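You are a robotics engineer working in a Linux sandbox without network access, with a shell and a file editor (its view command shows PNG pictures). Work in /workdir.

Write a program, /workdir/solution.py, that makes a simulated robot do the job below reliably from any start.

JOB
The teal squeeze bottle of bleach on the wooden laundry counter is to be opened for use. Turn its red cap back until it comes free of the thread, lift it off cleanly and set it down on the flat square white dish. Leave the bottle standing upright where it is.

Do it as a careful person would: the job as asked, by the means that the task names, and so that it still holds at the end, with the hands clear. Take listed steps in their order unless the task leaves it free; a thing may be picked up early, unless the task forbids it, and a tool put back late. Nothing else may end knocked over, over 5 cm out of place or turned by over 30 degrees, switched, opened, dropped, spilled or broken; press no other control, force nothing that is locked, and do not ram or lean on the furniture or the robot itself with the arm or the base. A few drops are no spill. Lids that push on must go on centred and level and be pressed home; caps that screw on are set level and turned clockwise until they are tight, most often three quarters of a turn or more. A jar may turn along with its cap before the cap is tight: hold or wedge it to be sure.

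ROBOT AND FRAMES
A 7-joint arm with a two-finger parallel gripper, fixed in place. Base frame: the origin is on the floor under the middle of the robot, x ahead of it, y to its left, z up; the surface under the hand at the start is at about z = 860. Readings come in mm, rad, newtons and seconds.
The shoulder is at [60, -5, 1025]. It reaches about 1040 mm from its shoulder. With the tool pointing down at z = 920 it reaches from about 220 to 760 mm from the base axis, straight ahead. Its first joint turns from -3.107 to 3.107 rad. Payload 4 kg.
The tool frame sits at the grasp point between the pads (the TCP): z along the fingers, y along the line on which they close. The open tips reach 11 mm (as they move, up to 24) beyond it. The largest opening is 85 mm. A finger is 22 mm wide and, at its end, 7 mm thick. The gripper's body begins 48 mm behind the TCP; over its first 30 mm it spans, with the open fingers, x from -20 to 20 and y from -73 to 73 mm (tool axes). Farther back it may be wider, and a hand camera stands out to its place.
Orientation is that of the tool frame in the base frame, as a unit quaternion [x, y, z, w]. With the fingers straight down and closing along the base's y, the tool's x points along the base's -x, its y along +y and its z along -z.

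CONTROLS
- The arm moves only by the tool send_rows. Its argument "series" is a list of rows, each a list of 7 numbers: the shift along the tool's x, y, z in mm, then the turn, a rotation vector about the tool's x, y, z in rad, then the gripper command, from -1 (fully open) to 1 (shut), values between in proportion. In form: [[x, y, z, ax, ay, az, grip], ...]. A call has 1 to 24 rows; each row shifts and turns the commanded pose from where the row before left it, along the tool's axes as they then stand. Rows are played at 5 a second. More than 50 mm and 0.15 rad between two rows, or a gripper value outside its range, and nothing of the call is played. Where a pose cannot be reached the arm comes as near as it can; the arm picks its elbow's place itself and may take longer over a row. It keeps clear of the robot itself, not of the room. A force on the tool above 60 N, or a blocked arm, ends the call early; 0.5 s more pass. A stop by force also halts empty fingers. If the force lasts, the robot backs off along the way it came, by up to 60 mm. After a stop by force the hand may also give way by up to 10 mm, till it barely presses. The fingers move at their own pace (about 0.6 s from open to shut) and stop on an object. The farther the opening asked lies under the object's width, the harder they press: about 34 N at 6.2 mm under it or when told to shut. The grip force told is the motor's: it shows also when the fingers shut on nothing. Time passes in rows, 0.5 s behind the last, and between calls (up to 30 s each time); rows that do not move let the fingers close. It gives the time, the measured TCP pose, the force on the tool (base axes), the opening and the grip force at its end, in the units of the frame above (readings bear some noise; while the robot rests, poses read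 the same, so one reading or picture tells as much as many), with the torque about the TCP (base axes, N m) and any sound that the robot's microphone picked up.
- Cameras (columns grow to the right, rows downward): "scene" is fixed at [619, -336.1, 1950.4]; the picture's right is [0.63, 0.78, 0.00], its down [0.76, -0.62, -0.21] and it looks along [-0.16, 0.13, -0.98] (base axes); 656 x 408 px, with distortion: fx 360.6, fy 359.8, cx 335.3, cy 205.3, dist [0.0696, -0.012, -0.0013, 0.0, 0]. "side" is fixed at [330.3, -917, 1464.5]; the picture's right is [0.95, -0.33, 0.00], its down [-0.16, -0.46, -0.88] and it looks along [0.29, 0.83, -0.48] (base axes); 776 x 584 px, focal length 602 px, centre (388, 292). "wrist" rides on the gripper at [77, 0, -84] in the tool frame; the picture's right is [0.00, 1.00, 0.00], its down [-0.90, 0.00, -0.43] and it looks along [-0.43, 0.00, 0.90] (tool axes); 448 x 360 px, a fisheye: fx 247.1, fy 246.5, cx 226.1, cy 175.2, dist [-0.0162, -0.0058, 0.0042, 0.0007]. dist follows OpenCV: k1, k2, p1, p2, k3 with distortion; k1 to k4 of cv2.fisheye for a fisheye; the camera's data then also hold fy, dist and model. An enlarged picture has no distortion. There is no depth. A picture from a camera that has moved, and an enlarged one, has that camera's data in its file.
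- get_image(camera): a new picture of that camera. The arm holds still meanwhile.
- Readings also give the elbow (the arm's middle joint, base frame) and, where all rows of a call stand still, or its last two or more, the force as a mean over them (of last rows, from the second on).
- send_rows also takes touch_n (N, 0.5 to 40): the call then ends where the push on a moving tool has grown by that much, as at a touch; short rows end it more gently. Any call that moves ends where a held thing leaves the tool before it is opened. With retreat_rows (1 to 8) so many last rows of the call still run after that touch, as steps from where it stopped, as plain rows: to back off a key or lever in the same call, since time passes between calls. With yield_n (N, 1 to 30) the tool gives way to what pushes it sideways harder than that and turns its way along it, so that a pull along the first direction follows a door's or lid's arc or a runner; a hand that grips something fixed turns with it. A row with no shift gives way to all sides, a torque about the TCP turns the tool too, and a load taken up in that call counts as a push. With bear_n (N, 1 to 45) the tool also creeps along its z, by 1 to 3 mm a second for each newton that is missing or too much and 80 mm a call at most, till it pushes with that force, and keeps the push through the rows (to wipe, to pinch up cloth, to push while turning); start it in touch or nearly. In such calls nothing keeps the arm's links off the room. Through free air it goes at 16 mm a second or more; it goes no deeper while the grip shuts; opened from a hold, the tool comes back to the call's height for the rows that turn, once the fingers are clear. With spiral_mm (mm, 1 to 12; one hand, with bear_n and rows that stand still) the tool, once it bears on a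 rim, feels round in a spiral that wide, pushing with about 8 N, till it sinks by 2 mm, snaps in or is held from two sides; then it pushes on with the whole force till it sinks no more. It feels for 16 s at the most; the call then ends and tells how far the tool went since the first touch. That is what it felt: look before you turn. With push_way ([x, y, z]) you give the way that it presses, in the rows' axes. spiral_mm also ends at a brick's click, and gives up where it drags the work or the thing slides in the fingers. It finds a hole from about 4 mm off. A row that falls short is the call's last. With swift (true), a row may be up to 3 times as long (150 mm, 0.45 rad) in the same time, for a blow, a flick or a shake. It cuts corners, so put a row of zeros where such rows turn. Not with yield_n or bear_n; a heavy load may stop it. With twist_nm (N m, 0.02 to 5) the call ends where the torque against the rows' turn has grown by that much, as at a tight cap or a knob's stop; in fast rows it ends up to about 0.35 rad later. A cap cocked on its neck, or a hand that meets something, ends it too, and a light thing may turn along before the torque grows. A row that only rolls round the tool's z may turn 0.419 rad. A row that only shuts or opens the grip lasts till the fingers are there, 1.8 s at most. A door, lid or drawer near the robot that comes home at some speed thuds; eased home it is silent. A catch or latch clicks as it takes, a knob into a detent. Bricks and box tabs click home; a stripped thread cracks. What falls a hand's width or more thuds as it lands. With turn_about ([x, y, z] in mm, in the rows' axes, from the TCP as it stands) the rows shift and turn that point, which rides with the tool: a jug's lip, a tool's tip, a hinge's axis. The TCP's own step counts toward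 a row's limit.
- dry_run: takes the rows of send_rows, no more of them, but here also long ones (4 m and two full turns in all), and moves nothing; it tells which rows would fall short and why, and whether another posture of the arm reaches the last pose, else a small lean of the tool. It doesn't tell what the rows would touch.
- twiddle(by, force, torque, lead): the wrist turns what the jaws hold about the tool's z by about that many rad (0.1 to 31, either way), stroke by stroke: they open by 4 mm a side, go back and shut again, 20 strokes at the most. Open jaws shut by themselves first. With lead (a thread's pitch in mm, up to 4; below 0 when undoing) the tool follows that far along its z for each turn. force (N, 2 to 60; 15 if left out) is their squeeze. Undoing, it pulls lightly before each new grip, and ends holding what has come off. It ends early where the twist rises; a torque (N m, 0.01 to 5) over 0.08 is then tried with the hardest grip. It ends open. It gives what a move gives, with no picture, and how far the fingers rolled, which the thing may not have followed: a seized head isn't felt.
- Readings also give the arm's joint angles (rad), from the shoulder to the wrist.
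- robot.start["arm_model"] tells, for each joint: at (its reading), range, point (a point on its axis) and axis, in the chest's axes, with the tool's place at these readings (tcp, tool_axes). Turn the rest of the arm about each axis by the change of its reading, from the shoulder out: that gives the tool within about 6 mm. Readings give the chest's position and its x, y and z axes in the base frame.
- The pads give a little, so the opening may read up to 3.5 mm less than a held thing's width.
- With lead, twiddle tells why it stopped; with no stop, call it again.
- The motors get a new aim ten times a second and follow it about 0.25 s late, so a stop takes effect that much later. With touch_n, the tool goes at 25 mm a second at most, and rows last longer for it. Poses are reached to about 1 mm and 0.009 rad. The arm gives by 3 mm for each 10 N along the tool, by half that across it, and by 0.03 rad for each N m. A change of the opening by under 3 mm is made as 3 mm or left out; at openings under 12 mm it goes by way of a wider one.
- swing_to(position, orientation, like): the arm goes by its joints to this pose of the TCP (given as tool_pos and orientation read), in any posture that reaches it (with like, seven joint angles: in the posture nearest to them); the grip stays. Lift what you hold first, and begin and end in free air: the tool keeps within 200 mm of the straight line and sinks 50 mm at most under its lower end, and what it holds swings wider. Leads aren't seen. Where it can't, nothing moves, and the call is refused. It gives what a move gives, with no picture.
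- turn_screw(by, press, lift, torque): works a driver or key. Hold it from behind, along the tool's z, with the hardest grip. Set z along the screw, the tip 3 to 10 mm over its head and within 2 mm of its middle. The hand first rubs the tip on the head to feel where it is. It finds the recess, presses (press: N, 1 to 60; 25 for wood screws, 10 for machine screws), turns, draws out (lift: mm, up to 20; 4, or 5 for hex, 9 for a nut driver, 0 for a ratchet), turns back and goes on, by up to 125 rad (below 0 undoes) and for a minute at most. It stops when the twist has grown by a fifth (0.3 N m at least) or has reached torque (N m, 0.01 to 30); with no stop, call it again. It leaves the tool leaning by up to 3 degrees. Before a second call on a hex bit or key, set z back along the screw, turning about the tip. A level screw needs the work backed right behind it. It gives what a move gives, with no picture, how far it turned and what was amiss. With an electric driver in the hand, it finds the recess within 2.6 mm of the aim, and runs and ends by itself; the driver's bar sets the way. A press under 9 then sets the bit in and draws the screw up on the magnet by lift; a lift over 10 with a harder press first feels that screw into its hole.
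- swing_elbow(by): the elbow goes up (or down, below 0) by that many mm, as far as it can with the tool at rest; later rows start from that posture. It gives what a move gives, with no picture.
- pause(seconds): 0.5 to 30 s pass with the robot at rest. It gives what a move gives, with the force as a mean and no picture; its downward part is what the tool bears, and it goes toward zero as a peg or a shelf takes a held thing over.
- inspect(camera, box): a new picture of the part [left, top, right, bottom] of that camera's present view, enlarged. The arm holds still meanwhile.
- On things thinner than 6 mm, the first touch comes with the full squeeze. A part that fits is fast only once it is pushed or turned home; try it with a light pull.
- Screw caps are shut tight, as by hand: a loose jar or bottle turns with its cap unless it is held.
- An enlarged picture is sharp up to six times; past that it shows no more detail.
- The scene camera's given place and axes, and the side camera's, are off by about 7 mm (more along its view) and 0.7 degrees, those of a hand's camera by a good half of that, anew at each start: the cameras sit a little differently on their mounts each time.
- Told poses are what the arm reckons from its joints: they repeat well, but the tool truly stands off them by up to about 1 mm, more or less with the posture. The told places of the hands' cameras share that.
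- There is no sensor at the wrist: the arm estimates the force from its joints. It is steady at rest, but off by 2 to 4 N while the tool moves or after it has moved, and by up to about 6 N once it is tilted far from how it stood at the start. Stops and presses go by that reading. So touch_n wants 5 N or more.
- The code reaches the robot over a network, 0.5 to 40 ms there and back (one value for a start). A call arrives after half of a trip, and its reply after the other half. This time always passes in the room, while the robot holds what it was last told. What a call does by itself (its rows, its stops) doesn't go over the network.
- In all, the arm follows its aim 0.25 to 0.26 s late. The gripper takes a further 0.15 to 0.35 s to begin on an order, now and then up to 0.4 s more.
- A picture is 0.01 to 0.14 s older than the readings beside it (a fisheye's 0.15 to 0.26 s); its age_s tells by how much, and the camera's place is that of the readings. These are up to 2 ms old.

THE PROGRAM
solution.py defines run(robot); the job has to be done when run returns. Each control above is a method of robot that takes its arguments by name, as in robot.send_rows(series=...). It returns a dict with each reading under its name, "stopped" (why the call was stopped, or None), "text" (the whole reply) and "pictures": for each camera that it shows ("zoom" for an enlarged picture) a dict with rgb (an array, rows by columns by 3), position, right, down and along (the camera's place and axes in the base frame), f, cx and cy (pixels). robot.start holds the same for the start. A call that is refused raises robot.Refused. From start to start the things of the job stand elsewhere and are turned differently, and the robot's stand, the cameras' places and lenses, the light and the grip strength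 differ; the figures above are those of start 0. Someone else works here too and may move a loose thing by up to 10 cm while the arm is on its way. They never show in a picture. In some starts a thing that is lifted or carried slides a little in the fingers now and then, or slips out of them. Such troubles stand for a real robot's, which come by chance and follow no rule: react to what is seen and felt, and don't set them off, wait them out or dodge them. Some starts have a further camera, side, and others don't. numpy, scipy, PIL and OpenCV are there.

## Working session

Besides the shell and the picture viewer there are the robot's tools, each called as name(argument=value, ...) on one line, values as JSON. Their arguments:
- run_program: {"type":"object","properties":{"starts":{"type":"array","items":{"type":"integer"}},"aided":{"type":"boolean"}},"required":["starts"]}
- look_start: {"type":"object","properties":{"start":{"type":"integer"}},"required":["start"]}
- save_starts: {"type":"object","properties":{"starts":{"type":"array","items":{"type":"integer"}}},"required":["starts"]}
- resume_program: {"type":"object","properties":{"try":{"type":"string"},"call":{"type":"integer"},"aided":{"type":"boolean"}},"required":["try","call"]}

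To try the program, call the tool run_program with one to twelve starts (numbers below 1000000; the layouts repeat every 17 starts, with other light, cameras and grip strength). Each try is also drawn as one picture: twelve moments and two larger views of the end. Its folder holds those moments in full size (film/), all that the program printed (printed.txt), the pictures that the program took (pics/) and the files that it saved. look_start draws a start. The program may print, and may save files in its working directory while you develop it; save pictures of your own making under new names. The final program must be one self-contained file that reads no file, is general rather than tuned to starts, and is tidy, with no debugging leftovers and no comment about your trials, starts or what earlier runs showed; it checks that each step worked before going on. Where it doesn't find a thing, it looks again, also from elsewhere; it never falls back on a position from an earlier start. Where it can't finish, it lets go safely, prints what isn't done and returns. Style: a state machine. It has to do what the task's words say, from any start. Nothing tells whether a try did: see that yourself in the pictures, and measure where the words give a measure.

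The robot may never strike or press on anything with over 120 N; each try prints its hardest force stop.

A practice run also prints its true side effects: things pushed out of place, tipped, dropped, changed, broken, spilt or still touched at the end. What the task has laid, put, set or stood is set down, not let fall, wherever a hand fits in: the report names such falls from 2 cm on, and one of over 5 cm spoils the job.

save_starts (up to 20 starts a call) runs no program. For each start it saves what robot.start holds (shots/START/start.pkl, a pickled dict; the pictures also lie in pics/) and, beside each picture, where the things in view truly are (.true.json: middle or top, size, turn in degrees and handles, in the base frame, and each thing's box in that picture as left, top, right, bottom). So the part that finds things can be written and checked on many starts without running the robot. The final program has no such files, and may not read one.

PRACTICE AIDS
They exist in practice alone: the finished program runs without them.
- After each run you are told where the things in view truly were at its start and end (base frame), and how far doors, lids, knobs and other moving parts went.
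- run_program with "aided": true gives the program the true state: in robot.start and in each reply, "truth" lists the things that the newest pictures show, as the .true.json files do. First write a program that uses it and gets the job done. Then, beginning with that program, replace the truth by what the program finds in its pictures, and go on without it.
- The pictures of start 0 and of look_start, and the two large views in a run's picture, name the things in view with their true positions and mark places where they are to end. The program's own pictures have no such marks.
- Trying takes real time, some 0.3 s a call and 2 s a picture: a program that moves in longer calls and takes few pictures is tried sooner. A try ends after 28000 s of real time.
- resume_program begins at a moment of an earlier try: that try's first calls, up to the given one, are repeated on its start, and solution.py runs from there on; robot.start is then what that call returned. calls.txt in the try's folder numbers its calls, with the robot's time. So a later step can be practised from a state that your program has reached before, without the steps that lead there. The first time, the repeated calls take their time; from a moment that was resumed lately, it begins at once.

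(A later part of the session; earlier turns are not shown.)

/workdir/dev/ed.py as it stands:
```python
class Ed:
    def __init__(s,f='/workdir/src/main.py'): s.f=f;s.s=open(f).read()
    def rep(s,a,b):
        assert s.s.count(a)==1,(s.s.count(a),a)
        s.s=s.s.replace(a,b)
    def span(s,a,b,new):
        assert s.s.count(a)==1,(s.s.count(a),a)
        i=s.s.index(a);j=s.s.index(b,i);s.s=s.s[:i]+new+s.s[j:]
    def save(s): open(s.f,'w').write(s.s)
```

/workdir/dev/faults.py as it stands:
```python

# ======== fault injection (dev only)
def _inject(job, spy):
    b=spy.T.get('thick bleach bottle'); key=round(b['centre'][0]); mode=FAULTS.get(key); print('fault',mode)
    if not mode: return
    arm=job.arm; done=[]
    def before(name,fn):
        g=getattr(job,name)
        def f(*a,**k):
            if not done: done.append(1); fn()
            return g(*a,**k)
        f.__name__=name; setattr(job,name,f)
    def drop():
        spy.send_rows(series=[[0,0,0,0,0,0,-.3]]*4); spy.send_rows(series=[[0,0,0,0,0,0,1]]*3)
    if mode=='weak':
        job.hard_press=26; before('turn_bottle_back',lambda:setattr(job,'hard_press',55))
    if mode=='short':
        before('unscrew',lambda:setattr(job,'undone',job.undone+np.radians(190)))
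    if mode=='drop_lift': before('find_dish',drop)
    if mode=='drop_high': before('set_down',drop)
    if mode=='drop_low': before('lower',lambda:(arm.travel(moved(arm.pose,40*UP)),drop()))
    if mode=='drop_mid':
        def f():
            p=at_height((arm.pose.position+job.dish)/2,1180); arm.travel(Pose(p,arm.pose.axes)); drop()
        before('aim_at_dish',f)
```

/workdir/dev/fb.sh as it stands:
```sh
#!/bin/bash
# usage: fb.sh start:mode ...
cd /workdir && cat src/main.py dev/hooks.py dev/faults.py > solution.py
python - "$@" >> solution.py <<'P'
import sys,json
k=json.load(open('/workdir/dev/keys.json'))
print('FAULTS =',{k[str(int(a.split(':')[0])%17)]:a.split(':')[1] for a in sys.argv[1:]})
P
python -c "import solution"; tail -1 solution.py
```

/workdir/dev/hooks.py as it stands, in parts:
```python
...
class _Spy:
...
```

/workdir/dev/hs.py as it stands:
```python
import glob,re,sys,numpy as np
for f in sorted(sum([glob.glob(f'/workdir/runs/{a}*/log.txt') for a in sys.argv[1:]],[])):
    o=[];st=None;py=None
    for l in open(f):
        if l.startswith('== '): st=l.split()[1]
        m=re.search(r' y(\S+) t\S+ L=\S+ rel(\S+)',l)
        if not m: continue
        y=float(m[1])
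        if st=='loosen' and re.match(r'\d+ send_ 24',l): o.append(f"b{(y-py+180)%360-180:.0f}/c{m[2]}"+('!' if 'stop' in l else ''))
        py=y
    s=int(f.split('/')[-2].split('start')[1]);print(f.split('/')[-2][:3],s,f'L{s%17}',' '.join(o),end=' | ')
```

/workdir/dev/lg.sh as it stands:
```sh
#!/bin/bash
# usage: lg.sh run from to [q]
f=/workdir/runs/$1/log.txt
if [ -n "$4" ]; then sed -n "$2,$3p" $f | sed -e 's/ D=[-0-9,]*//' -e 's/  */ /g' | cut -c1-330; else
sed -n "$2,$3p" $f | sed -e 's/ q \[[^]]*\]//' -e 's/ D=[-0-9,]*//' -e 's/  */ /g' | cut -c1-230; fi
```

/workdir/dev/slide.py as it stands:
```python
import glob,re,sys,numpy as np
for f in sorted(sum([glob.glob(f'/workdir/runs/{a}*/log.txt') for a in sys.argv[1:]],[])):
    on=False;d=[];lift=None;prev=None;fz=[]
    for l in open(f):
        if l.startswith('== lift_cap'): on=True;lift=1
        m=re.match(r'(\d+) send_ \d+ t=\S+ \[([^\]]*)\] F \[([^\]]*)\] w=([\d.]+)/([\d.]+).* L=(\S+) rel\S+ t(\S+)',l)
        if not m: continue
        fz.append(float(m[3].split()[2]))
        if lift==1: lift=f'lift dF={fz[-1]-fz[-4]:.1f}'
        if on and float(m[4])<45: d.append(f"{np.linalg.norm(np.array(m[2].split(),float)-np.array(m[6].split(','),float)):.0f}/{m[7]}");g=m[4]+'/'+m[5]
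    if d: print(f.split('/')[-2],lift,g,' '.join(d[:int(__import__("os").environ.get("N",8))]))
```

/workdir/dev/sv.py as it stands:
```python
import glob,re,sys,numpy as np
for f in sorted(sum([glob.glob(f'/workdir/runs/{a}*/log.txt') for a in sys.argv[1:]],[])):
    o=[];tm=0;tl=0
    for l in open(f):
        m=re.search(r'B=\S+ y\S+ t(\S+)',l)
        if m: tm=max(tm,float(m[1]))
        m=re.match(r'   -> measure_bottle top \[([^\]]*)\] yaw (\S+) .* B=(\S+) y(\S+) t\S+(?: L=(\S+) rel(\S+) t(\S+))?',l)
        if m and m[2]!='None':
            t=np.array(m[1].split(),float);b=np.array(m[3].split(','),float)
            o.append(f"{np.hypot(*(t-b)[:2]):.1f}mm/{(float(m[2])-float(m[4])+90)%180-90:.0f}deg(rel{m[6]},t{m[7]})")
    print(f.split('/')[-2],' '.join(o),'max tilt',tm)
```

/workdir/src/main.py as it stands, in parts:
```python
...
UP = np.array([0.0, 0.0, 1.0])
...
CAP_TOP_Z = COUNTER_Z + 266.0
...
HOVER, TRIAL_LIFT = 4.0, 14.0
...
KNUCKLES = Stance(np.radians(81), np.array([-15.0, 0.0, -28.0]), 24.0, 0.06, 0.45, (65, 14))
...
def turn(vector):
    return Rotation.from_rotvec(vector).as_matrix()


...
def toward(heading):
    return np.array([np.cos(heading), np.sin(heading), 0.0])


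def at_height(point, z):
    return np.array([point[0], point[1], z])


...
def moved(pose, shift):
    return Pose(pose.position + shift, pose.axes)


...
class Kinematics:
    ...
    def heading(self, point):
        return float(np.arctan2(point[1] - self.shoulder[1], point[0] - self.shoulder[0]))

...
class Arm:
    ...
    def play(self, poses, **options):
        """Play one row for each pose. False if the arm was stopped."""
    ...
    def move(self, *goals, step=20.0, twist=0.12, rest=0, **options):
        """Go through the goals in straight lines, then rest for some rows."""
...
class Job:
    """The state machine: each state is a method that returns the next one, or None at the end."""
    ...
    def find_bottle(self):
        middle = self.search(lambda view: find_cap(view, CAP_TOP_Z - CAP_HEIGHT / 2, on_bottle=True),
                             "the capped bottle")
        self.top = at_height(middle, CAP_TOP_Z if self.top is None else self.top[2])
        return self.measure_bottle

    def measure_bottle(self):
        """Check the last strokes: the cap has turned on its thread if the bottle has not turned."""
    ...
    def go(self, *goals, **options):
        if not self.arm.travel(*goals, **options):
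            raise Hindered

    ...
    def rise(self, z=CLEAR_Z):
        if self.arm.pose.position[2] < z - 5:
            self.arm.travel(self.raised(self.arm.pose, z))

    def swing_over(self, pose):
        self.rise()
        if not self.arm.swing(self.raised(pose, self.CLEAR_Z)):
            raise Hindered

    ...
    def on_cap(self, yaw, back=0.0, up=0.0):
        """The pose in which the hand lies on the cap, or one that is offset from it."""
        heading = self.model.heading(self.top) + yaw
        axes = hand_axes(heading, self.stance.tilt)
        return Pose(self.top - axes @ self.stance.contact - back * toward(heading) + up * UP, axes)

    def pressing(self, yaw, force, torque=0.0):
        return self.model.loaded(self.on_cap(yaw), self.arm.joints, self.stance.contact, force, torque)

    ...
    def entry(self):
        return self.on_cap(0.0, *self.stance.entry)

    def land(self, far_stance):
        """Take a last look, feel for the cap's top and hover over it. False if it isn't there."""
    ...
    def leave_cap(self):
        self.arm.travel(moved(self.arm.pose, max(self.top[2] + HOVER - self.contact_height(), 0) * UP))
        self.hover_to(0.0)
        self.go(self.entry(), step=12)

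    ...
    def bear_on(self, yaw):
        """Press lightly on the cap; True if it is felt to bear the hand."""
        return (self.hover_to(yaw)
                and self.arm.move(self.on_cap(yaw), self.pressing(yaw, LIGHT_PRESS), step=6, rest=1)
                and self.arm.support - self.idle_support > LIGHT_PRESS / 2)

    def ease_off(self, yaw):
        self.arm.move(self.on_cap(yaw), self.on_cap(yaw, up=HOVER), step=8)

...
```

```bash
cd /workdir/dev && python sv.py 038; python slide.py 038; for s in 40 43; do grep -A4 -B4 "== lift_cap" ../runs/038_start$s/log.txt | sed -e 's/ q \[[^]]*\]//' -e 's/ D=[-0-9,]*//' -e 's/  */ /g' | cut -c1-150 | grep send_; done
```

```text
038_start39 0.5mm/1deg(rel0,t0) 0.1mm/-1deg(rel5,t0) 0.4mm/0deg(rel0,t0) 0.4mm/1deg(rel76,t0) 0.2mm/1deg(rel34,t0) max tilt 0
038_start40 1.0mm/-1deg(rel0,t0) 0.9mm/-1deg(rel77,t0) 0.9mm/-1deg(rel205,t0) 1.2mm/0deg(rel205,t0) 0.5mm/0deg(rel282,t0) 1.2mm/-1deg(rel237,t0) max tilt 1.0
038_start42 0.5mm/1deg(rel0,t0) 0.4mm/1deg(rel1,t0) 0.4mm/1deg(rel0,t0) 0.2mm/1deg(rel0,t0) 0.3mm/1deg(rel70,t0) 0.2mm/1deg(rel34,t0) max tilt 0
038_start43 0.8mm/-1deg(rel0,t0) 0.8mm/0deg(rel72,t0) 0.4mm/0deg(rel206,t0) 0.1mm/0deg(rel206,t0) 0.2mm/-2deg(rel283,t0) 0.3mm/0deg(rel238,t0) max tilt 0
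038_start39 lift dF=-0.6 34.8/34.7 12/0 12/0 12/0 12/0 12/0 8/0 9/0 8/0
038_start40 lift dF=1.7 34.6/42.9 12/0 12/0 11/0 11/0 8/0 8/1 8/0 7/0
038_start42 lift dF=-0.9 34.9/40.3 12/0 12/0 12/0 12/1 10/32 10/3 5/8 5/8
038_start43 lift dF=-0.8 35.6/34.8 12/0 12/0 51/0 40/0 39/0 41/0 41/0 39/0
58 send_ 8 t=109.0 [ 520.9 178.3 1139.6] F [-1. 1.7 -2.2] w=60.4/0.1 B=521,178,991 y91 t0 L=521,178,1115 rel205 t0 
59 send_ 5 t=110.6 [ 521. 178.4 1125.9] F [ 0. 1.3 -0.5] w=60.1/0.1 B=521,178,991 y91 t0 L=521,178,1115 rel205 t0 
60 send_ 3 t=112.3 [ 521.4 178.1 1126.2] F [ 0.9 0.2 -1.2] w=35.3/41.3 B=521,178,992 y91 t0 L=521,178,1115 rel205 t0 
61 send_ 8 t=114.4 [ 521.6 178. 1139.9] F [-1.1 0. -9.7] w=35.3/42.1 B=521,178,1005 y92 t0 L=521,178,1128 rel205 t0 
62 send_ 9 t=116.7 [ 521.6 177.9 1126.7] F [-0.2 1.4 -4.9] w=35.3/41.9 B=521,178,992 y92 t0 L=521,178,1115 rel205 t0 
63 send_ 3 t=118.2 [ 521.9 177.9 1125.3] F [ 0.1 2.1 -1.2] w=56.1/0.0 B=520,177,991 y92 t0 L=520,177,1115 rel205 t0 
64 send_ 6 t=119.9 [ 521.5 177.9 1170.3] F [-1.3 0.1 -1.7] w=56.1/0.0 B=520,177,991 y92 t0 L=520,177,1115 rel205 t0 
131 send_ 8 t=242.0 [ 521.5 177.8 1141. ] F [ 0.3 -0.1 -2.9] w=60.4/0.0 B=520,177,991 y93 t0 L=521,177,1115 rel237 t0 
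132 send_ 5 t=243.6 [ 521.7 177.5 1127.3] F [-0.7 0.5 -2.2] w=60.1/0.0 B=520,177,991 y93 t0 L=521,177,1115 rel237 t0 
133 send_ 3 t=245.1 [ 521.5 177.9 1126.8] F [ 0.3 0.4 -1.5] w=34.6/41.7 B=520,177,991 y93 t0 L=520,177,1116 rel237 t0 
134 send_ 8 t=247.2 [ 521.3 177.5 1141. ] F [-0.4 1. -1.2] w=34.6/41.8 B=520,177,991 y93 t0 L=520,177,1130 rel237 t0 
135 send_ 7 t=249.1 [ 521.1 177.9 1171.3] F [-0.2 0.9 -2.8] w=34.6/41.8 B=520,177,991 y93 t0 L=520,178,1163 rel237 t0 
76 send_ 8 t=156.4 [ 650.1 450.7 1140. ] F [ 0.5 -0.2 1.1] w=60.5/0.1 B=654,453,991 y70 t0 L=654,453,1115 rel206 t0 
77 send_ 5 t=157.9 [ 650.1 450.8 1126. ] F [-0.7 1.6 0.6] w=60.5/0.0 B=654,453,991 y70 t0 L=654,453,1115 rel206 t0 
78 send_ 3 t=159.9 [ 650.2 450.6 1126.1] F [-0.5 1.9 0.4] w=35.2/34.4 B=654,454,991 y70 t0 L=654,454,1115 rel206 t0 
79 send_ 8 t=162.0 [ 650. 450.7 1139.5] F [-1.9 -0.2 -5.4] w=35.2/34.4 B=654,453,1005 y70 t0 L=653,454,1128 rel206 t0 
80 send_ 9 t=164.3 [ 649.5 450.6 1126.2] F [ 0.9 -1.2 -4.2] w=35.2/34.4 B=654,453,992 y70 t0 L=653,454,1115 rel206 t0 
81 send_ 3 t=165.8 [ 649.8 450.7 1126.2] F [ 0.9 1. -0.3] w=56.3/0.0 B=655,453,991 y70 t0 L=655,453,1115 rel206 t0 
82 send_ 6 t=167.6 [ 650.3 450.7 1170.6] F [0.5 0. 0.9] w=56.3/0.0 B=655,453,991 y70 t0 L=655,453,1115 rel206 t0 
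175 send_ 8 t=352.0 [ 651. 449.8 1141. ] F [ 0. -0.6 1.7] w=60.1/0.1 B=655,453,991 y70 t0 L=655,453,1115 rel238 t0 
176 send_ 5 t=353.5 [ 651.1 449.9 1126.8] F [-0.3 -0.6 0.7] w=60.1/0.1 B=655,453,991 y70 t0 L=655,453,1115 rel238 t0 
177 send_ 3 t=355.5 [ 651.1 449.9 1126.9] F [-0.4 -0.5 0.8] w=35.6/35.2 B=655,453,991 y70 t0 L=655,453,1116 rel238 t0 
178 send_ 8 t=357.6 [ 651.1 449.5 1140.7] F [0.4 0. 0.9] w=35.6/34.3 B=655,453,991 y70 t0 L=655,452,1129 rel238 t0 
179 send_ 7 t=359.5 [ 651.1 449.4 1170.9] F [-1.3 0.7 0.7] w=35.6/34.8 B=655,453,991 y70 t0 L=655,452,1160 rel238 t0 
```

```bash
cd /workdir/dev && ./fb.sh 44:drop_lift 45:drop_high 46:drop_lift 49:drop_mid 50:drop_low 51:drop_high
```

```text
FAULTS = {318: 'drop_lift', 428: 'drop_high', 748: 'drop_lift', 484: 'drop_mid', 381: 'drop_low', 744: 'drop_high'}
```

run_program(starts=[44,45,46,49,50,51], aided=true)

```text
start 44: the program ran to its end; ended at 213 s after 107 calls; force stops 0; side effects: none; picture: runs/039_start44/film.png
truly, at the start (base frame, mm): thick bleach bottle middle [318.0, 382.0, 991.0], turned -56.0 degrees; tablet dish middle [79.0, 340.0, 864.0], turned -51.0 degrees; lid middle [318.0, 382.0, 1112.0], turned -56.0 degrees; spin dryer crank middle [293.0, 619.0, 1013.0], turned to 0.0 degrees (shut 0.0, open 360.0); hand spa dial middle [-71.0, 524.0, 897.0], turned to 0.0 degrees (shut 0.0, open 120.0); hand spa middle [-18.0, 615.0, 915.0], turned -2.0 degrees
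truly, at the end (base frame, mm): thick bleach bottle middle [312.0, 376.0, 991.0], turned -62.0 degrees; tablet dish middle [79.0, 340.0, 864.0], turned -51.0 degrees; lid middle [79.0, 341.0, 878.0], turned 31.0 degrees; hand spa dial middle [-71.0, 524.0, 897.0], turned to 0.0 degrees (shut 0.0, open 120.0); spin dryer crank middle [293.0, 619.0, 1013.0], turned to 0.0 degrees (shut 0.0, open 360.0); hand spa middle [-18.0, 615.0, 915.0], turned -2.0 degrees
truly, parts that move: spin dryer crank turns from 0 (shut) to 360 (open) degrees: 0 at the start, 0 to 0 on the way, 0 at the end; hand spa dial turns from 0 (shut) to 120 (open) degrees: 0 at the start, 0 to 0 on the way, 0 at the end; spin dryer lid turns from 0 (shut) to 95 (open) degrees: -0 at the start, -0 to -0 on the way, -0 at the end; spin dryer basket turns from 0 (shut) to 360 (open) degrees: 0 at the start, 0 to 0 on the way, 0 at the end; thermometer button slides from 0 (shut) to 3 (open) mm: -0 at the start, -0 to -0 on the way, -0 at the end; laundry cupboard right door turns from 0 (shut) to 95 (open) degrees: 0 at the start, 0 to 0 on the way, 0 at the end
fault drop_lift
Done: the cap lies on the dish and the bottle stands open in its place.
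find_bottle measure_bottle loosen measure_bottle unscrew measure_bottle pinch_cap lift_cap find_dish aim_at_dish find_loose_cap pick_up_cap find_dish aim_at_dish set_down verify

start 45: the program ran to its end; ended at 228 s after 106 calls; force stops 0; side effects: none; picture: runs/039_start45/film.png
truly, at the start (base frame, mm): thick bleach bottle middle [428.0, 304.0, 991.0], turned 148.0 degrees; tablet dish middle [269.0, 328.0, 864.0], turned -72.0 degrees; lid middle [428.0, 304.0, 1112.0], turned 148.0 degrees; spin dryer crank middle [603.0, 398.0, 1013.0], turned to 0.0 degrees (shut 0.0, open 360.0)
truly, at the end (base frame, mm): thick bleach bottle middle [428.0, 304.0, 991.0], turned 150.0 degrees; tablet dish middle [268.0, 332.0, 864.0], turned -71.0 degrees; lid middle [265.0, 336.0, 878.0], turned -158.0 degrees; hand spa dial middle [257.0, 544.0, 897.0], turned to 0.0 degrees (shut 0.0, open 120.0); spin dryer crank middle [603.0, 398.0, 1013.0], turned to 0.0 degrees (shut 0.0, open 360.0); hand spa middle [354.0, 584.0, 915.0], turned -39.0 degrees
truly, parts that move: spin dryer crank turns from 0 (shut) to 360 (open) degrees: 0 at the start, 0 to 0 on the way, 0 at the end; spin dryer lid turns from 0 (shut) to 95 (open) degrees: -0 at the start, -0 to -0 on the way, -0 at the end; hand spa dial turns from 0 (shut) to 120 (open) degrees: 0 at the start, 0 to 0 on the way, 0 at the end; spin dryer basket turns from 0 (shut) to 360 (open) degrees: 0 at the start, 0 to 0 on the way, 0 at the end; thermometer button slides from 0 (shut) to 3 (open) mm: -0 at the start, -0 to -0 on the way, -0 at the end; laundry cupboard right door turns from 0 (shut) to 95 (open) degrees: 0 at the start, 0 to 0 on the way, 0 at the end
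fault drop_high
Done: the cap lies on the dish and the bottle stands open in its place.
find_bottle measure_bottle loosen measure_bottle unscrew measure_bottle pinch_cap lift_cap find_dish aim_at_dish set_down find_loose_cap pick_up_cap find_dish aim_at_dish set_down verify

start 46: the program ran to its end; ended at 282 s after 138 calls; force stops 0; side effects: none; picture: runs/039_start46/film.png
truly, at the start (base frame, mm): thick bleach bottle middle [748.0, 297.0, 991.0], turned -112.0 degrees; tablet dish middle [474.0, 59.0, 864.0], turned -124.0 degrees; hand spa dial middle [269.0, 457.0, 897.0], turned to 0.0 degrees (shut 0.0, open 120.0); spin dryer crank middle [594.0, 267.0, 1013.0], turned to 0.0 degrees (shut 0.0, open 360.0); hand spa middle [371.0, 485.0, 915.0], turned -47.0 degrees
truly, at the end (base frame, mm): thick bleach bottle middle [731.0, 294.0, 991.0], turned -84.0 degrees; tablet dish middle [474.0, 59.0, 864.0], turned -124.0 degrees; lid middle [472.0, 65.0, 878.0], turned -126.0 degrees; spin dryer crank middle [594.0, 267.0, 1013.0], turned to 0.0 degrees (shut 0.0, open 360.0); spin dryer lid middle [728.0, 120.0, 1015.0], turned to 0.6 degrees (shut 0.0, open 95.0); spin dryer basket middle [731.0, 123.0, 932.0], turned to 0.0 degrees (shut 0.0, open 360.0)
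truly, parts that move: hand spa dial turns from 0 (shut) to 120 (open) degrees: 0 at the start, 0 to 0 on the way, 0 at the end; spin dryer crank turns from 0 (shut) to 360 (open) degrees: 0 at the start, 0 to 0 on the way, 0 at the end; spin dryer lid turns from 0 (shut) to 95 (open) degrees: -0 at the start, -0 to 0.6 on the way, 0.6 at the end; spin dryer basket turns from 0 (shut) to 360 (open) degrees: 0 at the start, 0 to 0 on the way, 0 at the end
fault drop_lift
Done: the cap lies on the dish and the bottle stands open in its place.
find_bottle measure_bottle loosen measure_bottle unscrew measure_bottle pinch_cap lift_cap find_dish aim_at_dish find_loose_cap pick_up_cap find_dish aim_at_dish set_down verify

start 49: the program ran to its end; ended at 236 s after 108 calls; force stops 0; side effects: none; picture: runs/039_start49/film.png
truly, at the start (base frame, mm): thick bleach bottle middle [484.0, 282.0, 991.0], turned 129.0 degrees; tablet dish middle [506.0, 117.0, 864.0], turned 125.0 degrees; lid middle [484.0, 282.0, 1112.0], turned 129.0 degrees; spin dryer crank middle [647.0, 222.0, 1013.0], turned to 0.0 degrees (shut 0.0, open 360.0)
truly, at the end (base frame, mm): thick bleach bottle middle [484.0, 282.0, 991.0], turned 129.0 degrees; tablet dish middle [506.0, 117.0, 864.0], turned 125.0 degrees; spin dryer crank middle [647.0, 222.0, 1013.0], turned to 0.0 degrees (shut 0.0, open 360.0); lid middle [505.0, 115.0, 878.0], turned 86.0 degrees; spin dryer lid middle [767.0, 63.0, 1014.0], turned to -0.0 degrees (shut 0.0, open 95.0); spin dryer basket middle [770.0, 66.0, 932.0], turned to 0.0 degrees (shut 0.0, open 360.0)
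truly, parts that move: spin dryer crank turns from 0 (shut) to 360 (open) degrees: 0 at the start, 0 to 0 on the way, 0 at the end; hand spa dial turns from 0 (shut) to 120 (open) degrees: 0 at the start, 0 to 0 on the way, 0 at the end; spin dryer lid turns from 0 (shut) to 95 (open) degrees: -0 at the start, -0 to -0 on the way, -0 at the end; spin dryer basket turns from 0 (shut) to 360 (open) degrees: 0 at the start, 0 to 0 on the way, 0 at the end
fault drop_mid
Done: the cap lies on the dish and the bottle stands open in its place.
find_bottle measure_bottle loosen measure_bottle unscrew measure_bottle pinch_cap lift_cap find_dish aim_at_dish find_loose_cap pick_up_cap find_dish aim_at_dish set_down verify

start 50: the program ran to its end; ended at 268 s after 121 calls; force stops 0; side effects: none; picture: runs/039_start50/film.png
truly, at the start (base frame, mm): thick bleach bottle middle [381.0, 222.0, 991.0], turned 46.0 degrees; tablet dish middle [569.0, 30.0, 864.0], turned 138.0 degrees; lid middle [381.0, 222.0, 1112.0], turned 46.0 degrees; hand spa dial middle [311.0, 473.0, 897.0], turned to 0.0 degrees (shut 0.0, open 120.0); hand spa middle [412.0, 501.0, 915.0], turned -46.0 degrees; spin dryer crank middle [637.0, 287.0, 1013.0], turned to 0.0 degrees (shut 0.0, open 360.0)
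truly, at the end (base frame, mm): thick bleach bottle middle [381.0, 223.0, 991.0], turned 47.0 degrees; tablet dish middle [570.0, 31.0, 864.0], turned 138.0 degrees; lid middle [567.0, 32.0, 878.0], turned -168.0 degrees; spin dryer lid middle [773.0, 141.0, 1014.0], turned to -0.0 degrees (shut 0.0, open 95.0); spin dryer crank middle [637.0, 287.0, 1013.0], turned to 0.0 degrees (shut 0.0, open 360.0); spin dryer basket middle [776.0, 144.0, 932.0], turned to 0.0 degrees (shut 0.0, open 360.0)
truly, parts that move: hand spa dial turns from 0 (shut) to 120 (open) degrees: 0 at the start, 0 to 0 on the way, 0 at the end; spin dryer crank turns from 0 (shut) to 360 (open) degrees: 0 at the start, 0 to 0 on the way, 0 at the end; spin dryer lid turns from 0 (shut) to 95 (open) degrees: -0 at the start, -0 to -0 on the way, -0 at the end; spin dryer basket turns from 0 (shut) to 360 (open) degrees: 0 at the start, 0 to 0 on the way, 0 at the end; laundry top drawer slides from 0 (shut) to 380 (open) mm: 0 at the start, 0 to 0 on the way, 0 at the end
fault drop_low
Done: the cap lies on the dish and the bottle stands open in its place.
find_bottle measure_bottle loosen measure_bottle unscrew measure_bottle pinch_cap lift_cap find_dish aim_at_dish set_down find_loose_cap pick_up_cap find_dish aim_at_dish set_down verify

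start 51: the program ran to its end; ended at 417 s after 195 calls; force stops 0; side effects: none; picture: runs/039_start51/film.png
truly, at the start (base frame, mm): thick bleach bottle middle [744.0, -331.0, 991.0], turned -45.0 degrees; tablet dish middle [322.0, -342.0, 864.0], turned 3.0 degrees; hand spa dial middle [528.0, 65.0, 897.0], turned to 0.0 degrees (shut 0.0, open 120.0); hand spa middle [615.0, 7.0, 915.0], turned -95.0 degrees
truly, at the end (base frame, mm): 
truly, parts that move: hand spa dial turns from 0 (shut) to 120 (open) degrees: 0 at the start, 0 to 0 on the way, 0 at the end; spin dryer crank turns from 0 (shut) to 360 (open) degrees: 0 at the start, 0 to 0 on the way, 0 at the end; spin dryer lid turns from 0 (shut) to 95 (open) degrees: -0 at the start, -0 to -0 on the way, -0 at the end; spin dryer basket turns from 0 (shut) to 360 (open) degrees: 0 at the start, 0 to 0 on the way, 0 at the end
fault drop_high
Done: the cap lies on the dish and the bottle stands open in its place.
find_bottle measure_bottle loosen measure_bottle turn_bottle_back measure_bottle loosen measure_bottle unscrew measure_bottle pinch_cap lift_cap find_dish aim_at_dish set_down find_loose_cap pick_up_cap find_dish aim_at_dish set_down verify
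```

```bash
cd /workdir/dev && python sv.py 039; python hs.py 038 039; echo; for s in 46 44; do n=$(grep -n "== find_loose_cap" ../runs/039_start$s/log.txt | head -1 | cut -d: -f1); ./lg.sh 039_start$s $((n-3)) $((n+24)) | sed -e 's/stopped in row.*/STOP/' | cut -c1-170 | grep -v "^==\|get_im"; done; tail -12 ../runs/039_start51/log.txt | sed -e 's/ q \[[^]]*\]//' -e 's/  */ /g' | cut -c1-170
```

```text
039_start44 0.6mm/0deg(rel0,t0) 0.4mm/1deg(rel76,t0) 0.8mm/-1deg(rel33,t0) max tilt 0
039_start45 0.4mm/0deg(rel0,t0) 0.3mm/0deg(rel75,t0) 0.5mm/0deg(rel35,t0) max tilt 0
039_start46 0.5mm/0deg(rel0,t0) 0.6mm/-1deg(rel67,t0) 0.6mm/1deg(rel25,t0) max tilt 0
039_start49 0.3mm/1deg(rel0,t0) 0.5mm/1deg(rel77,t0) 0.6mm/-1deg(rel34,t0) max tilt 0
039_start50 0.3mm/0deg(rel0,t0) 0.6mm/-1deg(rel76,t0) 0.7mm/-1deg(rel34,t0) max tilt 0
039_start51 0.7mm/1deg(rel0,t0) 0.4mm/1deg(rel46,t0) 0.7mm/1deg(rel13,t0) 0.7mm/1deg(rel89,t0) 0.6mm/1deg(rel41,t0) max tilt 0
038 39 L5 b24/c2 b24/c3 b1/c25 b0/c50 | 038 40 L6 b0/c26 b0/c51 b0/c231 b0/c256 | 038 42 L8 b25/c0 b23/c1 b6/c19 b0/c45 | 038 43 L9 b5/c21 b0/c46 b0/c231 b0/c257 | 039 44 L10 b1/c25 b0/c50 | 039 45 L11 b2/c23 b0/c49 | 039 46 L12 b9/c16 b0/c42 | 039 49 L15 b0/c25 b0/c51 | 039 50 L16 b1/c25 b0/c51 | 039 51 L0 b20/c6 b9/c22 b0/c38 b0/c64 | 
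 -> find_dish top [ 747.4 296.1 1128.8] yaw 78 turn 10 cam [0.4 1.8 0.2] loose None dish [486.5 40.3 867. ] idle -0.8 B=748,296,991 y-103 t0 L=748,296,1116 rel25 t0
107 send_ 22 t=216.9 [ 457.1 36.3 1187.4] F [-1.1 -0.5 -0.5] w=0.0/25.2 B=748,296,991 y-103 t0 L=748,296,1116 rel25 t0 
109 send_ 15 t=220.4 [ 485.5 276.1 1186.2] F [-0.1 0.9 1.4] w=0.0/25.7 B=748,296,991 y-103 t0 L=748,296,1116 rel25 t0 
111 send_ 7 t=222.3 [ 517.1 201.7 1186.2] F [-1.4 2.5 -1.1] w=0.0/26.0 B=748,296,991 y-103 t0 L=748,296,1116 rel25 t0 
 -> find_loose_cap top [ 747.4 296.1 1128.8] yaw 78 turn 10 cam [0.4 1.8 0.2] loose [ 746.2 298.4 1113.1] dish [486.5 40.3 867. ] idle -0.8 B=748,296,991 y-103 t0 L=748,2
113 send_ 3 t=224.2 [ 517.2 201.8 1185.7] F [-1.3 2. -0.7] w=66.0/0.1 B=748,296,991 y-103 t0 L=748,296,1116 rel25 t0 
114 send_ 15 t=227.7 [ 741.4 298.1 1185.9] F [-1.3 1.4 1.8] w=66.0/0.0 B=748,296,991 y-103 t0 L=748,296,1116 rel25 t0 
115 send_ 3 t=228.8 [ 741.3 299.1 1186.7] F [-2.2 1.6 2. ] w=66.0/0.0 B=748,296,991 y-103 t0 L=748,296,1116 rel25 t0 
117 send_ 3 t=230.4 [ 741.9 295.4 1169.5] F [-3.1 1.1 0.5] w=66.0/0.1 B=748,296,991 y-103 t0 L=748,296,1116 rel25 t0 
118 send_ 11 t=233.1 [ 741.9 296.6 1124.9] F [-0.9 0.3 0.7] w=66.0/0.1 B=748,296,991 y-103 t0 L=748,296,1116 rel25 t0 
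119 send_ 8 t=235.2 [ 741.6 296.2 1138.4] F [-1.1 -1.3 -0.8] w=66.0/0.1 B=748,296,991 y-103 t0 L=748,296,1116 rel25 t0 
120 send_ 5 t=236.7 [ 741.8 296.6 1124.5] F [-1.9 -0.3 0.7] w=66.0/0.1 B=748,296,991 y-103 t0 L=748,296,1116 rel25 t0 
121 send_ 3 t=238.4 [ 741.7 296.8 1124.7] F [-2. 0. 0.9] w=34.7/34.4 B=748,296,991 y-103 t0 L=748,296,1116 rel25 t0 
122 send_ 10 t=240.9 [ 649.9 256.3 1236.1] F [-1.9 1.9 0.4] w=34.7/34.7 B=731,294,991 y-84 t0 L=656,256,1227 rel5 t0 
 -> pick_up_cap top [ 747.4 296.1 1128.8] yaw 78 turn 10 cam [0.4 1.8 0.2] loose [ 746.2 298.4 1113.1] dish [486.5 40.3 867. ] idle -0.8 B=731,294,991 y-84 t0 L=656,256,1
 -> find_dish top [ 747.4 296.1 1128.8] yaw 78 turn 10 cam [0.4 1.8 0.2] loose [ 746.2 298.4 1113.1] dish [486.5 40.3 867. ] idle -0.8 B=731,294,991 y-84 t0 L=656,256,122
124 send_ 17 t=248.8 [ 457.3 37.7 1186. ] F [-0.2 0. 1.2] w=34.7/34.1 B=731,294,991 y-84 t0 L=456,37,1177 rel8 t42 
 -> find_dish top [ 318.4 382.7 1128.7] yaw 124 turn 0 cam [3.4 4. 1.7] loose None dish [ 83.9 341.6 867. ] idle -1.5 B=318,382,991 y-55 t0 L=318,382,1116 rel32 t0
76 send_ 15 t=145.2 [ 82.1 310.3 1187. ] F [ 0.7 0.8 -0.7] w=0.0/32.4 B=318,382,991 y-55 t0 L=318,382,1116 rel32 t0 
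78 send_ 11 t=148.0 [ 232.8 386. 1184.9] F [-0.2 0.7 -0.9] w=0.0/32.4 B=318,382,991 y-55 t0 L=318,382,1116 rel32 t0 
79 send_ 3 t=149.1 [ 231.9 385. 1186.2] F [-0.3 0.7 -1. ] w=0.0/32.6 B=318,382,991 y-55 t0 L=318,382,1116 rel32 t0 
81 send_ 7 t=151.1 [ 298.5 338.5 1185.9] F [ 0.1 0.2 -0.5] w=0.0/32.9 B=318,382,991 y-55 t0 L=318,382,1116 rel32 t0 
 -> find_loose_cap top [ 318.4 382.7 1128.7] yaw 124 turn 0 cam [3.4 4. 1.7] loose [ 318.3 382.6 1117.2] dish [ 83.9 341.6 867. ] idle -1.5 B=318,382,991 y-55 t0 L=318,38
83 send_ 3 t=152.8 [ 298.5 338.5 1185.9] F [ 0.1 0.2 -0.7] w=65.9/0.1 B=318,382,991 y-55 t0 L=318,382,1116 rel32 t0 
84 send_ 19 t=157.2 [ 318.7 383.1 1186.2] F [-0.2 -0.8 -1.1] w=65.9/0.2 B=318,382,991 y-55 t0 L=318,382,1116 rel32 t0 
85 send_ 3 t=158.3 [ 318.1 382.5 1190.6] F [ 0.3 -0.1 -1. ] w=65.9/0.0 B=318,382,991 y-55 t0 L=318,382,1116 rel32 t0 
87 send_ 3 t=159.9 [ 318.6 381.3 1173.6] F [-0.6 0.1 -1.1] w=65.9/0.1 B=318,382,991 y-55 t0 L=318,382,1116 rel32 t0 
88 send_ 11 t=162.7 [ 318.5 381. 1128.4] F [ 0.3 0.2 -0.1] w=65.9/0.2 B=318,382,991 y-55 t0 L=318,382,1116 rel32 t0 
89 send_ 8 t=164.8 [ 318.3 381.1 1142.2] F [ 1.2 0.5 -0.7] w=65.9/0.0 B=318,382,991 y-55 t0 L=318,382,1116 rel32 t0 
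90 send_ 5 t=166.3 [ 318.3 380.9 1128.5] F [ 0.7 0. -0.3] w=65.9/0.0 B=318,382,991 y-55 t0 L=318,382,1116 rel32 t0 
91 send_ 3 t=168.5 [ 318.5 381. 1128.7] F [ 0.7 0.3 -0.5] w=35.5/41.5 B=318,382,991 y-55 t0 L=318,382,1116 rel32 t0 
92 send_ 8 t=170.7 [ 306.6 364.1 1235.6] F [ 0.6 0.1 -1.4] w=35.5/41.2 B=312,376,991 y-62 t0 L=306,365,1222 rel39 t0 
 -> pick_up_cap top [ 318.4 382.7 1128.7] yaw 124 turn 0 cam [3.4 4. 1.7] loose [ 318.3 382.6 1117.2] dish [ 83.9 341.6 867. ] idle -0.7 B=312,376,991 y-62 t0 L=306,365,1
 -> find_dish top [ 318.4 382.7 1128.7] yaw 124 turn 0 cam [3.4 4. 1.7] loose [ 318.3 382.6 1117.2] dish [ 83.9 341.6 867. ] idle -0.7 B=312,376,991 y-62 t0 L=306,365,122
94 send_ 24 t=179.7 [ 81.6 312.7 1186. ] F [-0.1 -0.2 0.4] w=35.5/41.5 B=312,376,991 y-62 t0 L=82,311,1173 rel183 t0 
187 send_ 7 t=399.9 [ 315.8 -350.4 911.4] F [ 0.7 1. -0.4] w=34.8/30.9 B=744,-327,991 y-29 t0 L=316,-344,899 rel14 t180 D=318,-347 
188 send_ 23 t=403.5 [ 316.3 -349.9 890.9] F [ 0.6 0.3 -0.4] w=34.8/31.1 B=744,-327,991 y-29 t0 L=317,-344,878 rel14 t180 D=318,-347 stopped in row 15: the force on the t
189 send_ 3 t=405.2 [ 316.3 -349.9 890.9] F [ 0.7 0.1 -0.7] w=56.0/0.0 B=744,-327,991 y-29 t0 L=317,-344,878 rel14 t180 D=318,-347 
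190 send_ 6 t=407.0 [ 316.3 -350. 936.6] F [ 0.5 0.8 -1.7] w=56.0/0.1 B=744,-327,991 y-29 t0 L=317,-344,878 rel14 t180 D=318,-347 
 -> set_down top [ 744.3 -327.5 1128.3] yaw 152 turn 16 cam [-1.4 2.8 -1. ] loose [ 344.9 -371.3 880.7] dish [ 318.9 -343.9 867. ] idle -1.6 B=744,-327,991 y-29 t0 L=317,
== verify
191 send_ 14 t=410.3 [ 315.4 -349.8 1169.6] F [ 0.1 -0.7 -0.9] w=56.0/0.0 B=744,-327,991 y-29 t0 L=317,-344,878 rel14 t180 D=318,-347 
192 send_ 3 t=411.4 [ 316.7 -350.9 1171.4] F [-0.3 -0.1 -0.2] w=56.0/0.1 B=744,-327,991 y-29 t0 L=317,-344,878 rel14 t180 D=318,-347 
193 send_ 23 t=416.6 [ 300.4 -319.1 1186. ] F [-0.6 -0.1 -0.4] w=56.0/0.1 B=744,-327,991 y-29 t0 L=317,-344,878 rel14 t180 D=318,-347 
194 get_image wrist B=744,-327,991 y-29 t0 L=317,-344,878 rel14 t180 D=318,-347
195 get_image scene B=744,-327,991 y-29 t0 L=317,-344,878 rel14 t180 D=318,-347
 -> verify top [ 744.3 -327.5 1128.3] yaw 152 turn 16 cam [-1.4 2.8 -1. ] loose [ 344.9 -371.3 880.7] dish [ 318.9 -343.9 867. ] idle -1.6 B=744,-327,991 y-29 t0 L=317,-3
```

View /workdir/runs/039_start46/film.png

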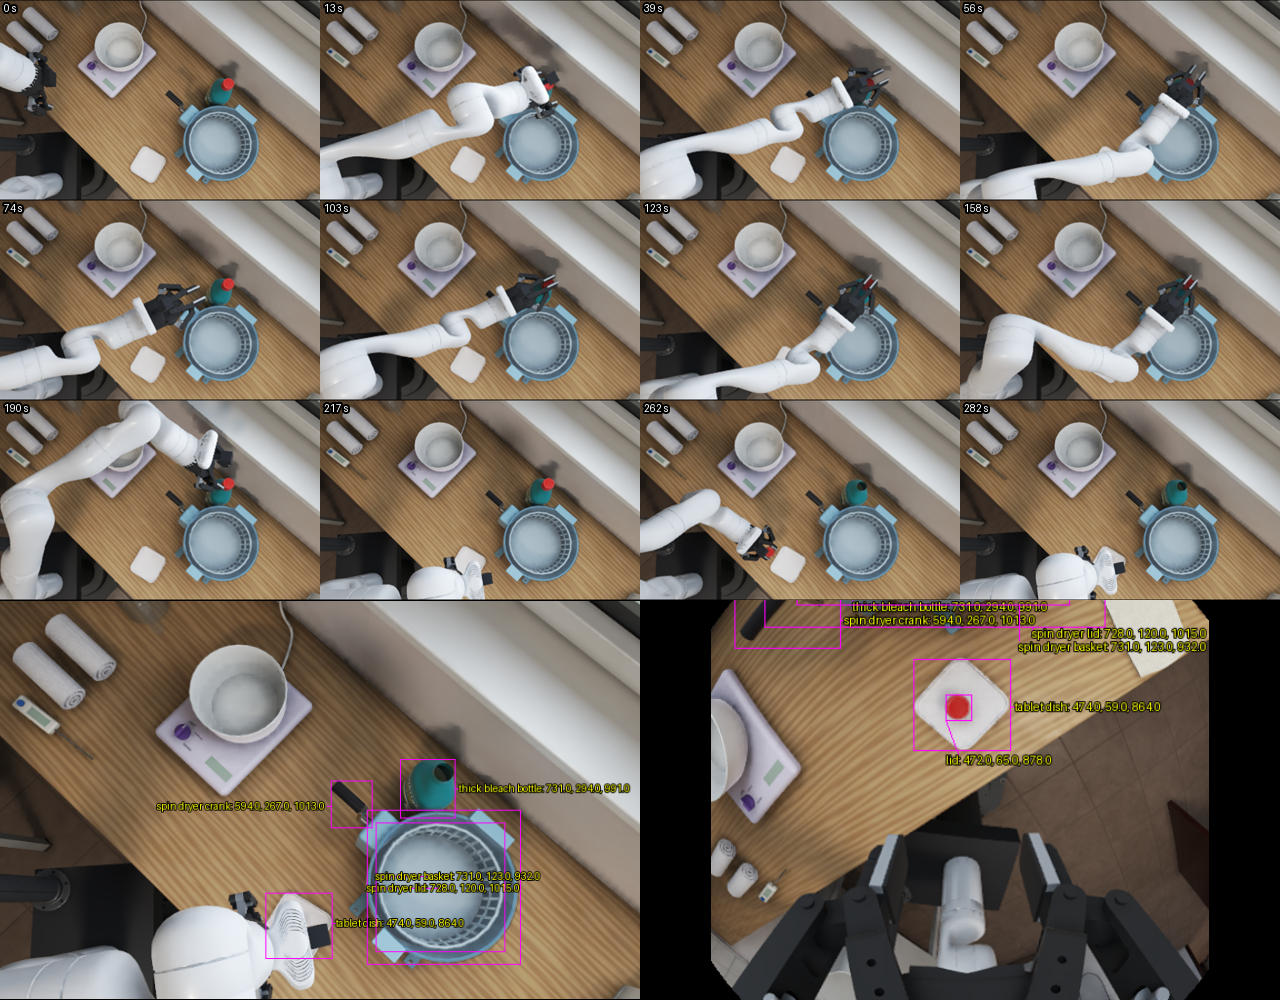

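```bash
cd /workdir/dev && python - <<'E'
from ed import Ed
e=Ed()
e.rep('''        if self.loose_cap[2] > CAP_TOP_Z - 50 and not self.lifted:
            return self.find_bottle
        self.lifted, self.to_do = True, "setting the cap on the dish"
        return self.pick_up_cap
''','''        self.lifted = self.loose_cap[2] < CAP_TOP_Z - 50
        return self.pick_up_cap if self.lifted else self.find_bottle
''')
e.rep('''            return self.find_loose_cap
        self.rise()
        return self.find_dish
''','''            return self.find_loose_cap
        self.arm.move(moved(self.pinch, 70 * UP), step=8)
        self.rise()
        return self.find_dish
''')
e.save()
E
cat > e24.py <<'E'

def run(robot):
    global KNUCKLES
    K0=KNUCKLES
    spy=_Spy(robot); j=Job(spy); spy.state='x'
    j.find_bottle(); j.measure_bottle(); assert j.land(K0)
    def st():
        b,l=spy.T['thick bleach bottle'],spy.T['lid']
        return np.array(b['centre'],float),b['yaw'],(l['yaw']-b['yaw']+90)%360-90
    off=j.top-st()[0]; off[2]=0; Y0=st()[1]; h=j.model.heading(j.top)
    def strokes(yaws,F,rad=0,tan=0):
        j.top=at_height(st()[0]+off,j.top[2]); p0,y0,r0=st()
        j.bear_on(yaws[0]); sh=(rad*toward(h)+tan*toward(h+np.pi/2))/55
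        for a,b in zip(yaws,yaws[1:]):
            P=lambda y,f,t=0: moved(j.pressing(y,f,t),sh*f)
            poses=[P(a,p*F) for p in (.6,.8,.92,.98,1,1)]+[P(y,F,.4*np.sign(b-a)) for y in [*np.linspace(a,b,14),b]]+[P(b,f) for f in (.65*F,20,20)]
            j.arm.play(poses)
            if b>a and st()[2]>15: break
        j.ease_off(b); p1,y1,r1=st()
        return (y1-y0+180)%360-180,r1,(turn(-h*UP)@(p1-p0))[:2]
    def reset():
        for _ in range(4):
            r=st()[2]+max((st()[1]-Y0+180)%360-180,0)
            if st()[2]<=1 and r<6: break
            a=min(np.radians(r+2),.9); strokes([a/2,-a/2],55)
        j.top=at_height(st()[0]+off,j.top[2]); j.leave_cap(); j.swing_over(j.entry()); j.go(j.entry(),j.on_cap(0,up=HOVER),step=12)
    V=dict(V0=(np.linspace(-.45,.45,3),0,0),V1=(np.linspace(-.45,.45,6),0,0),V2=(np.linspace(-.45,.45,6),.5,-1.5),V3=(np.linspace(-.09,.63,5),.5,-1.5),V4=(np.linspace(-.45,.45,3),.5,-1.5))
    R={k:[] for k in V}
    for rep in range(3):
        for k,(y,rad,tan) in V.items():
            R[k].append(strokes(y,50,rad,tan)); reset()
    for k,r in R.items(): print(k,' '.join(f"b{a:.0f}/c{b:.0f}" for a,b,_ in r),'walk',sum(x[2] for x in r).round())
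E
cat ../src/main.py hooks.py e24.py > ../solution.py
```

```text
(no output)
```

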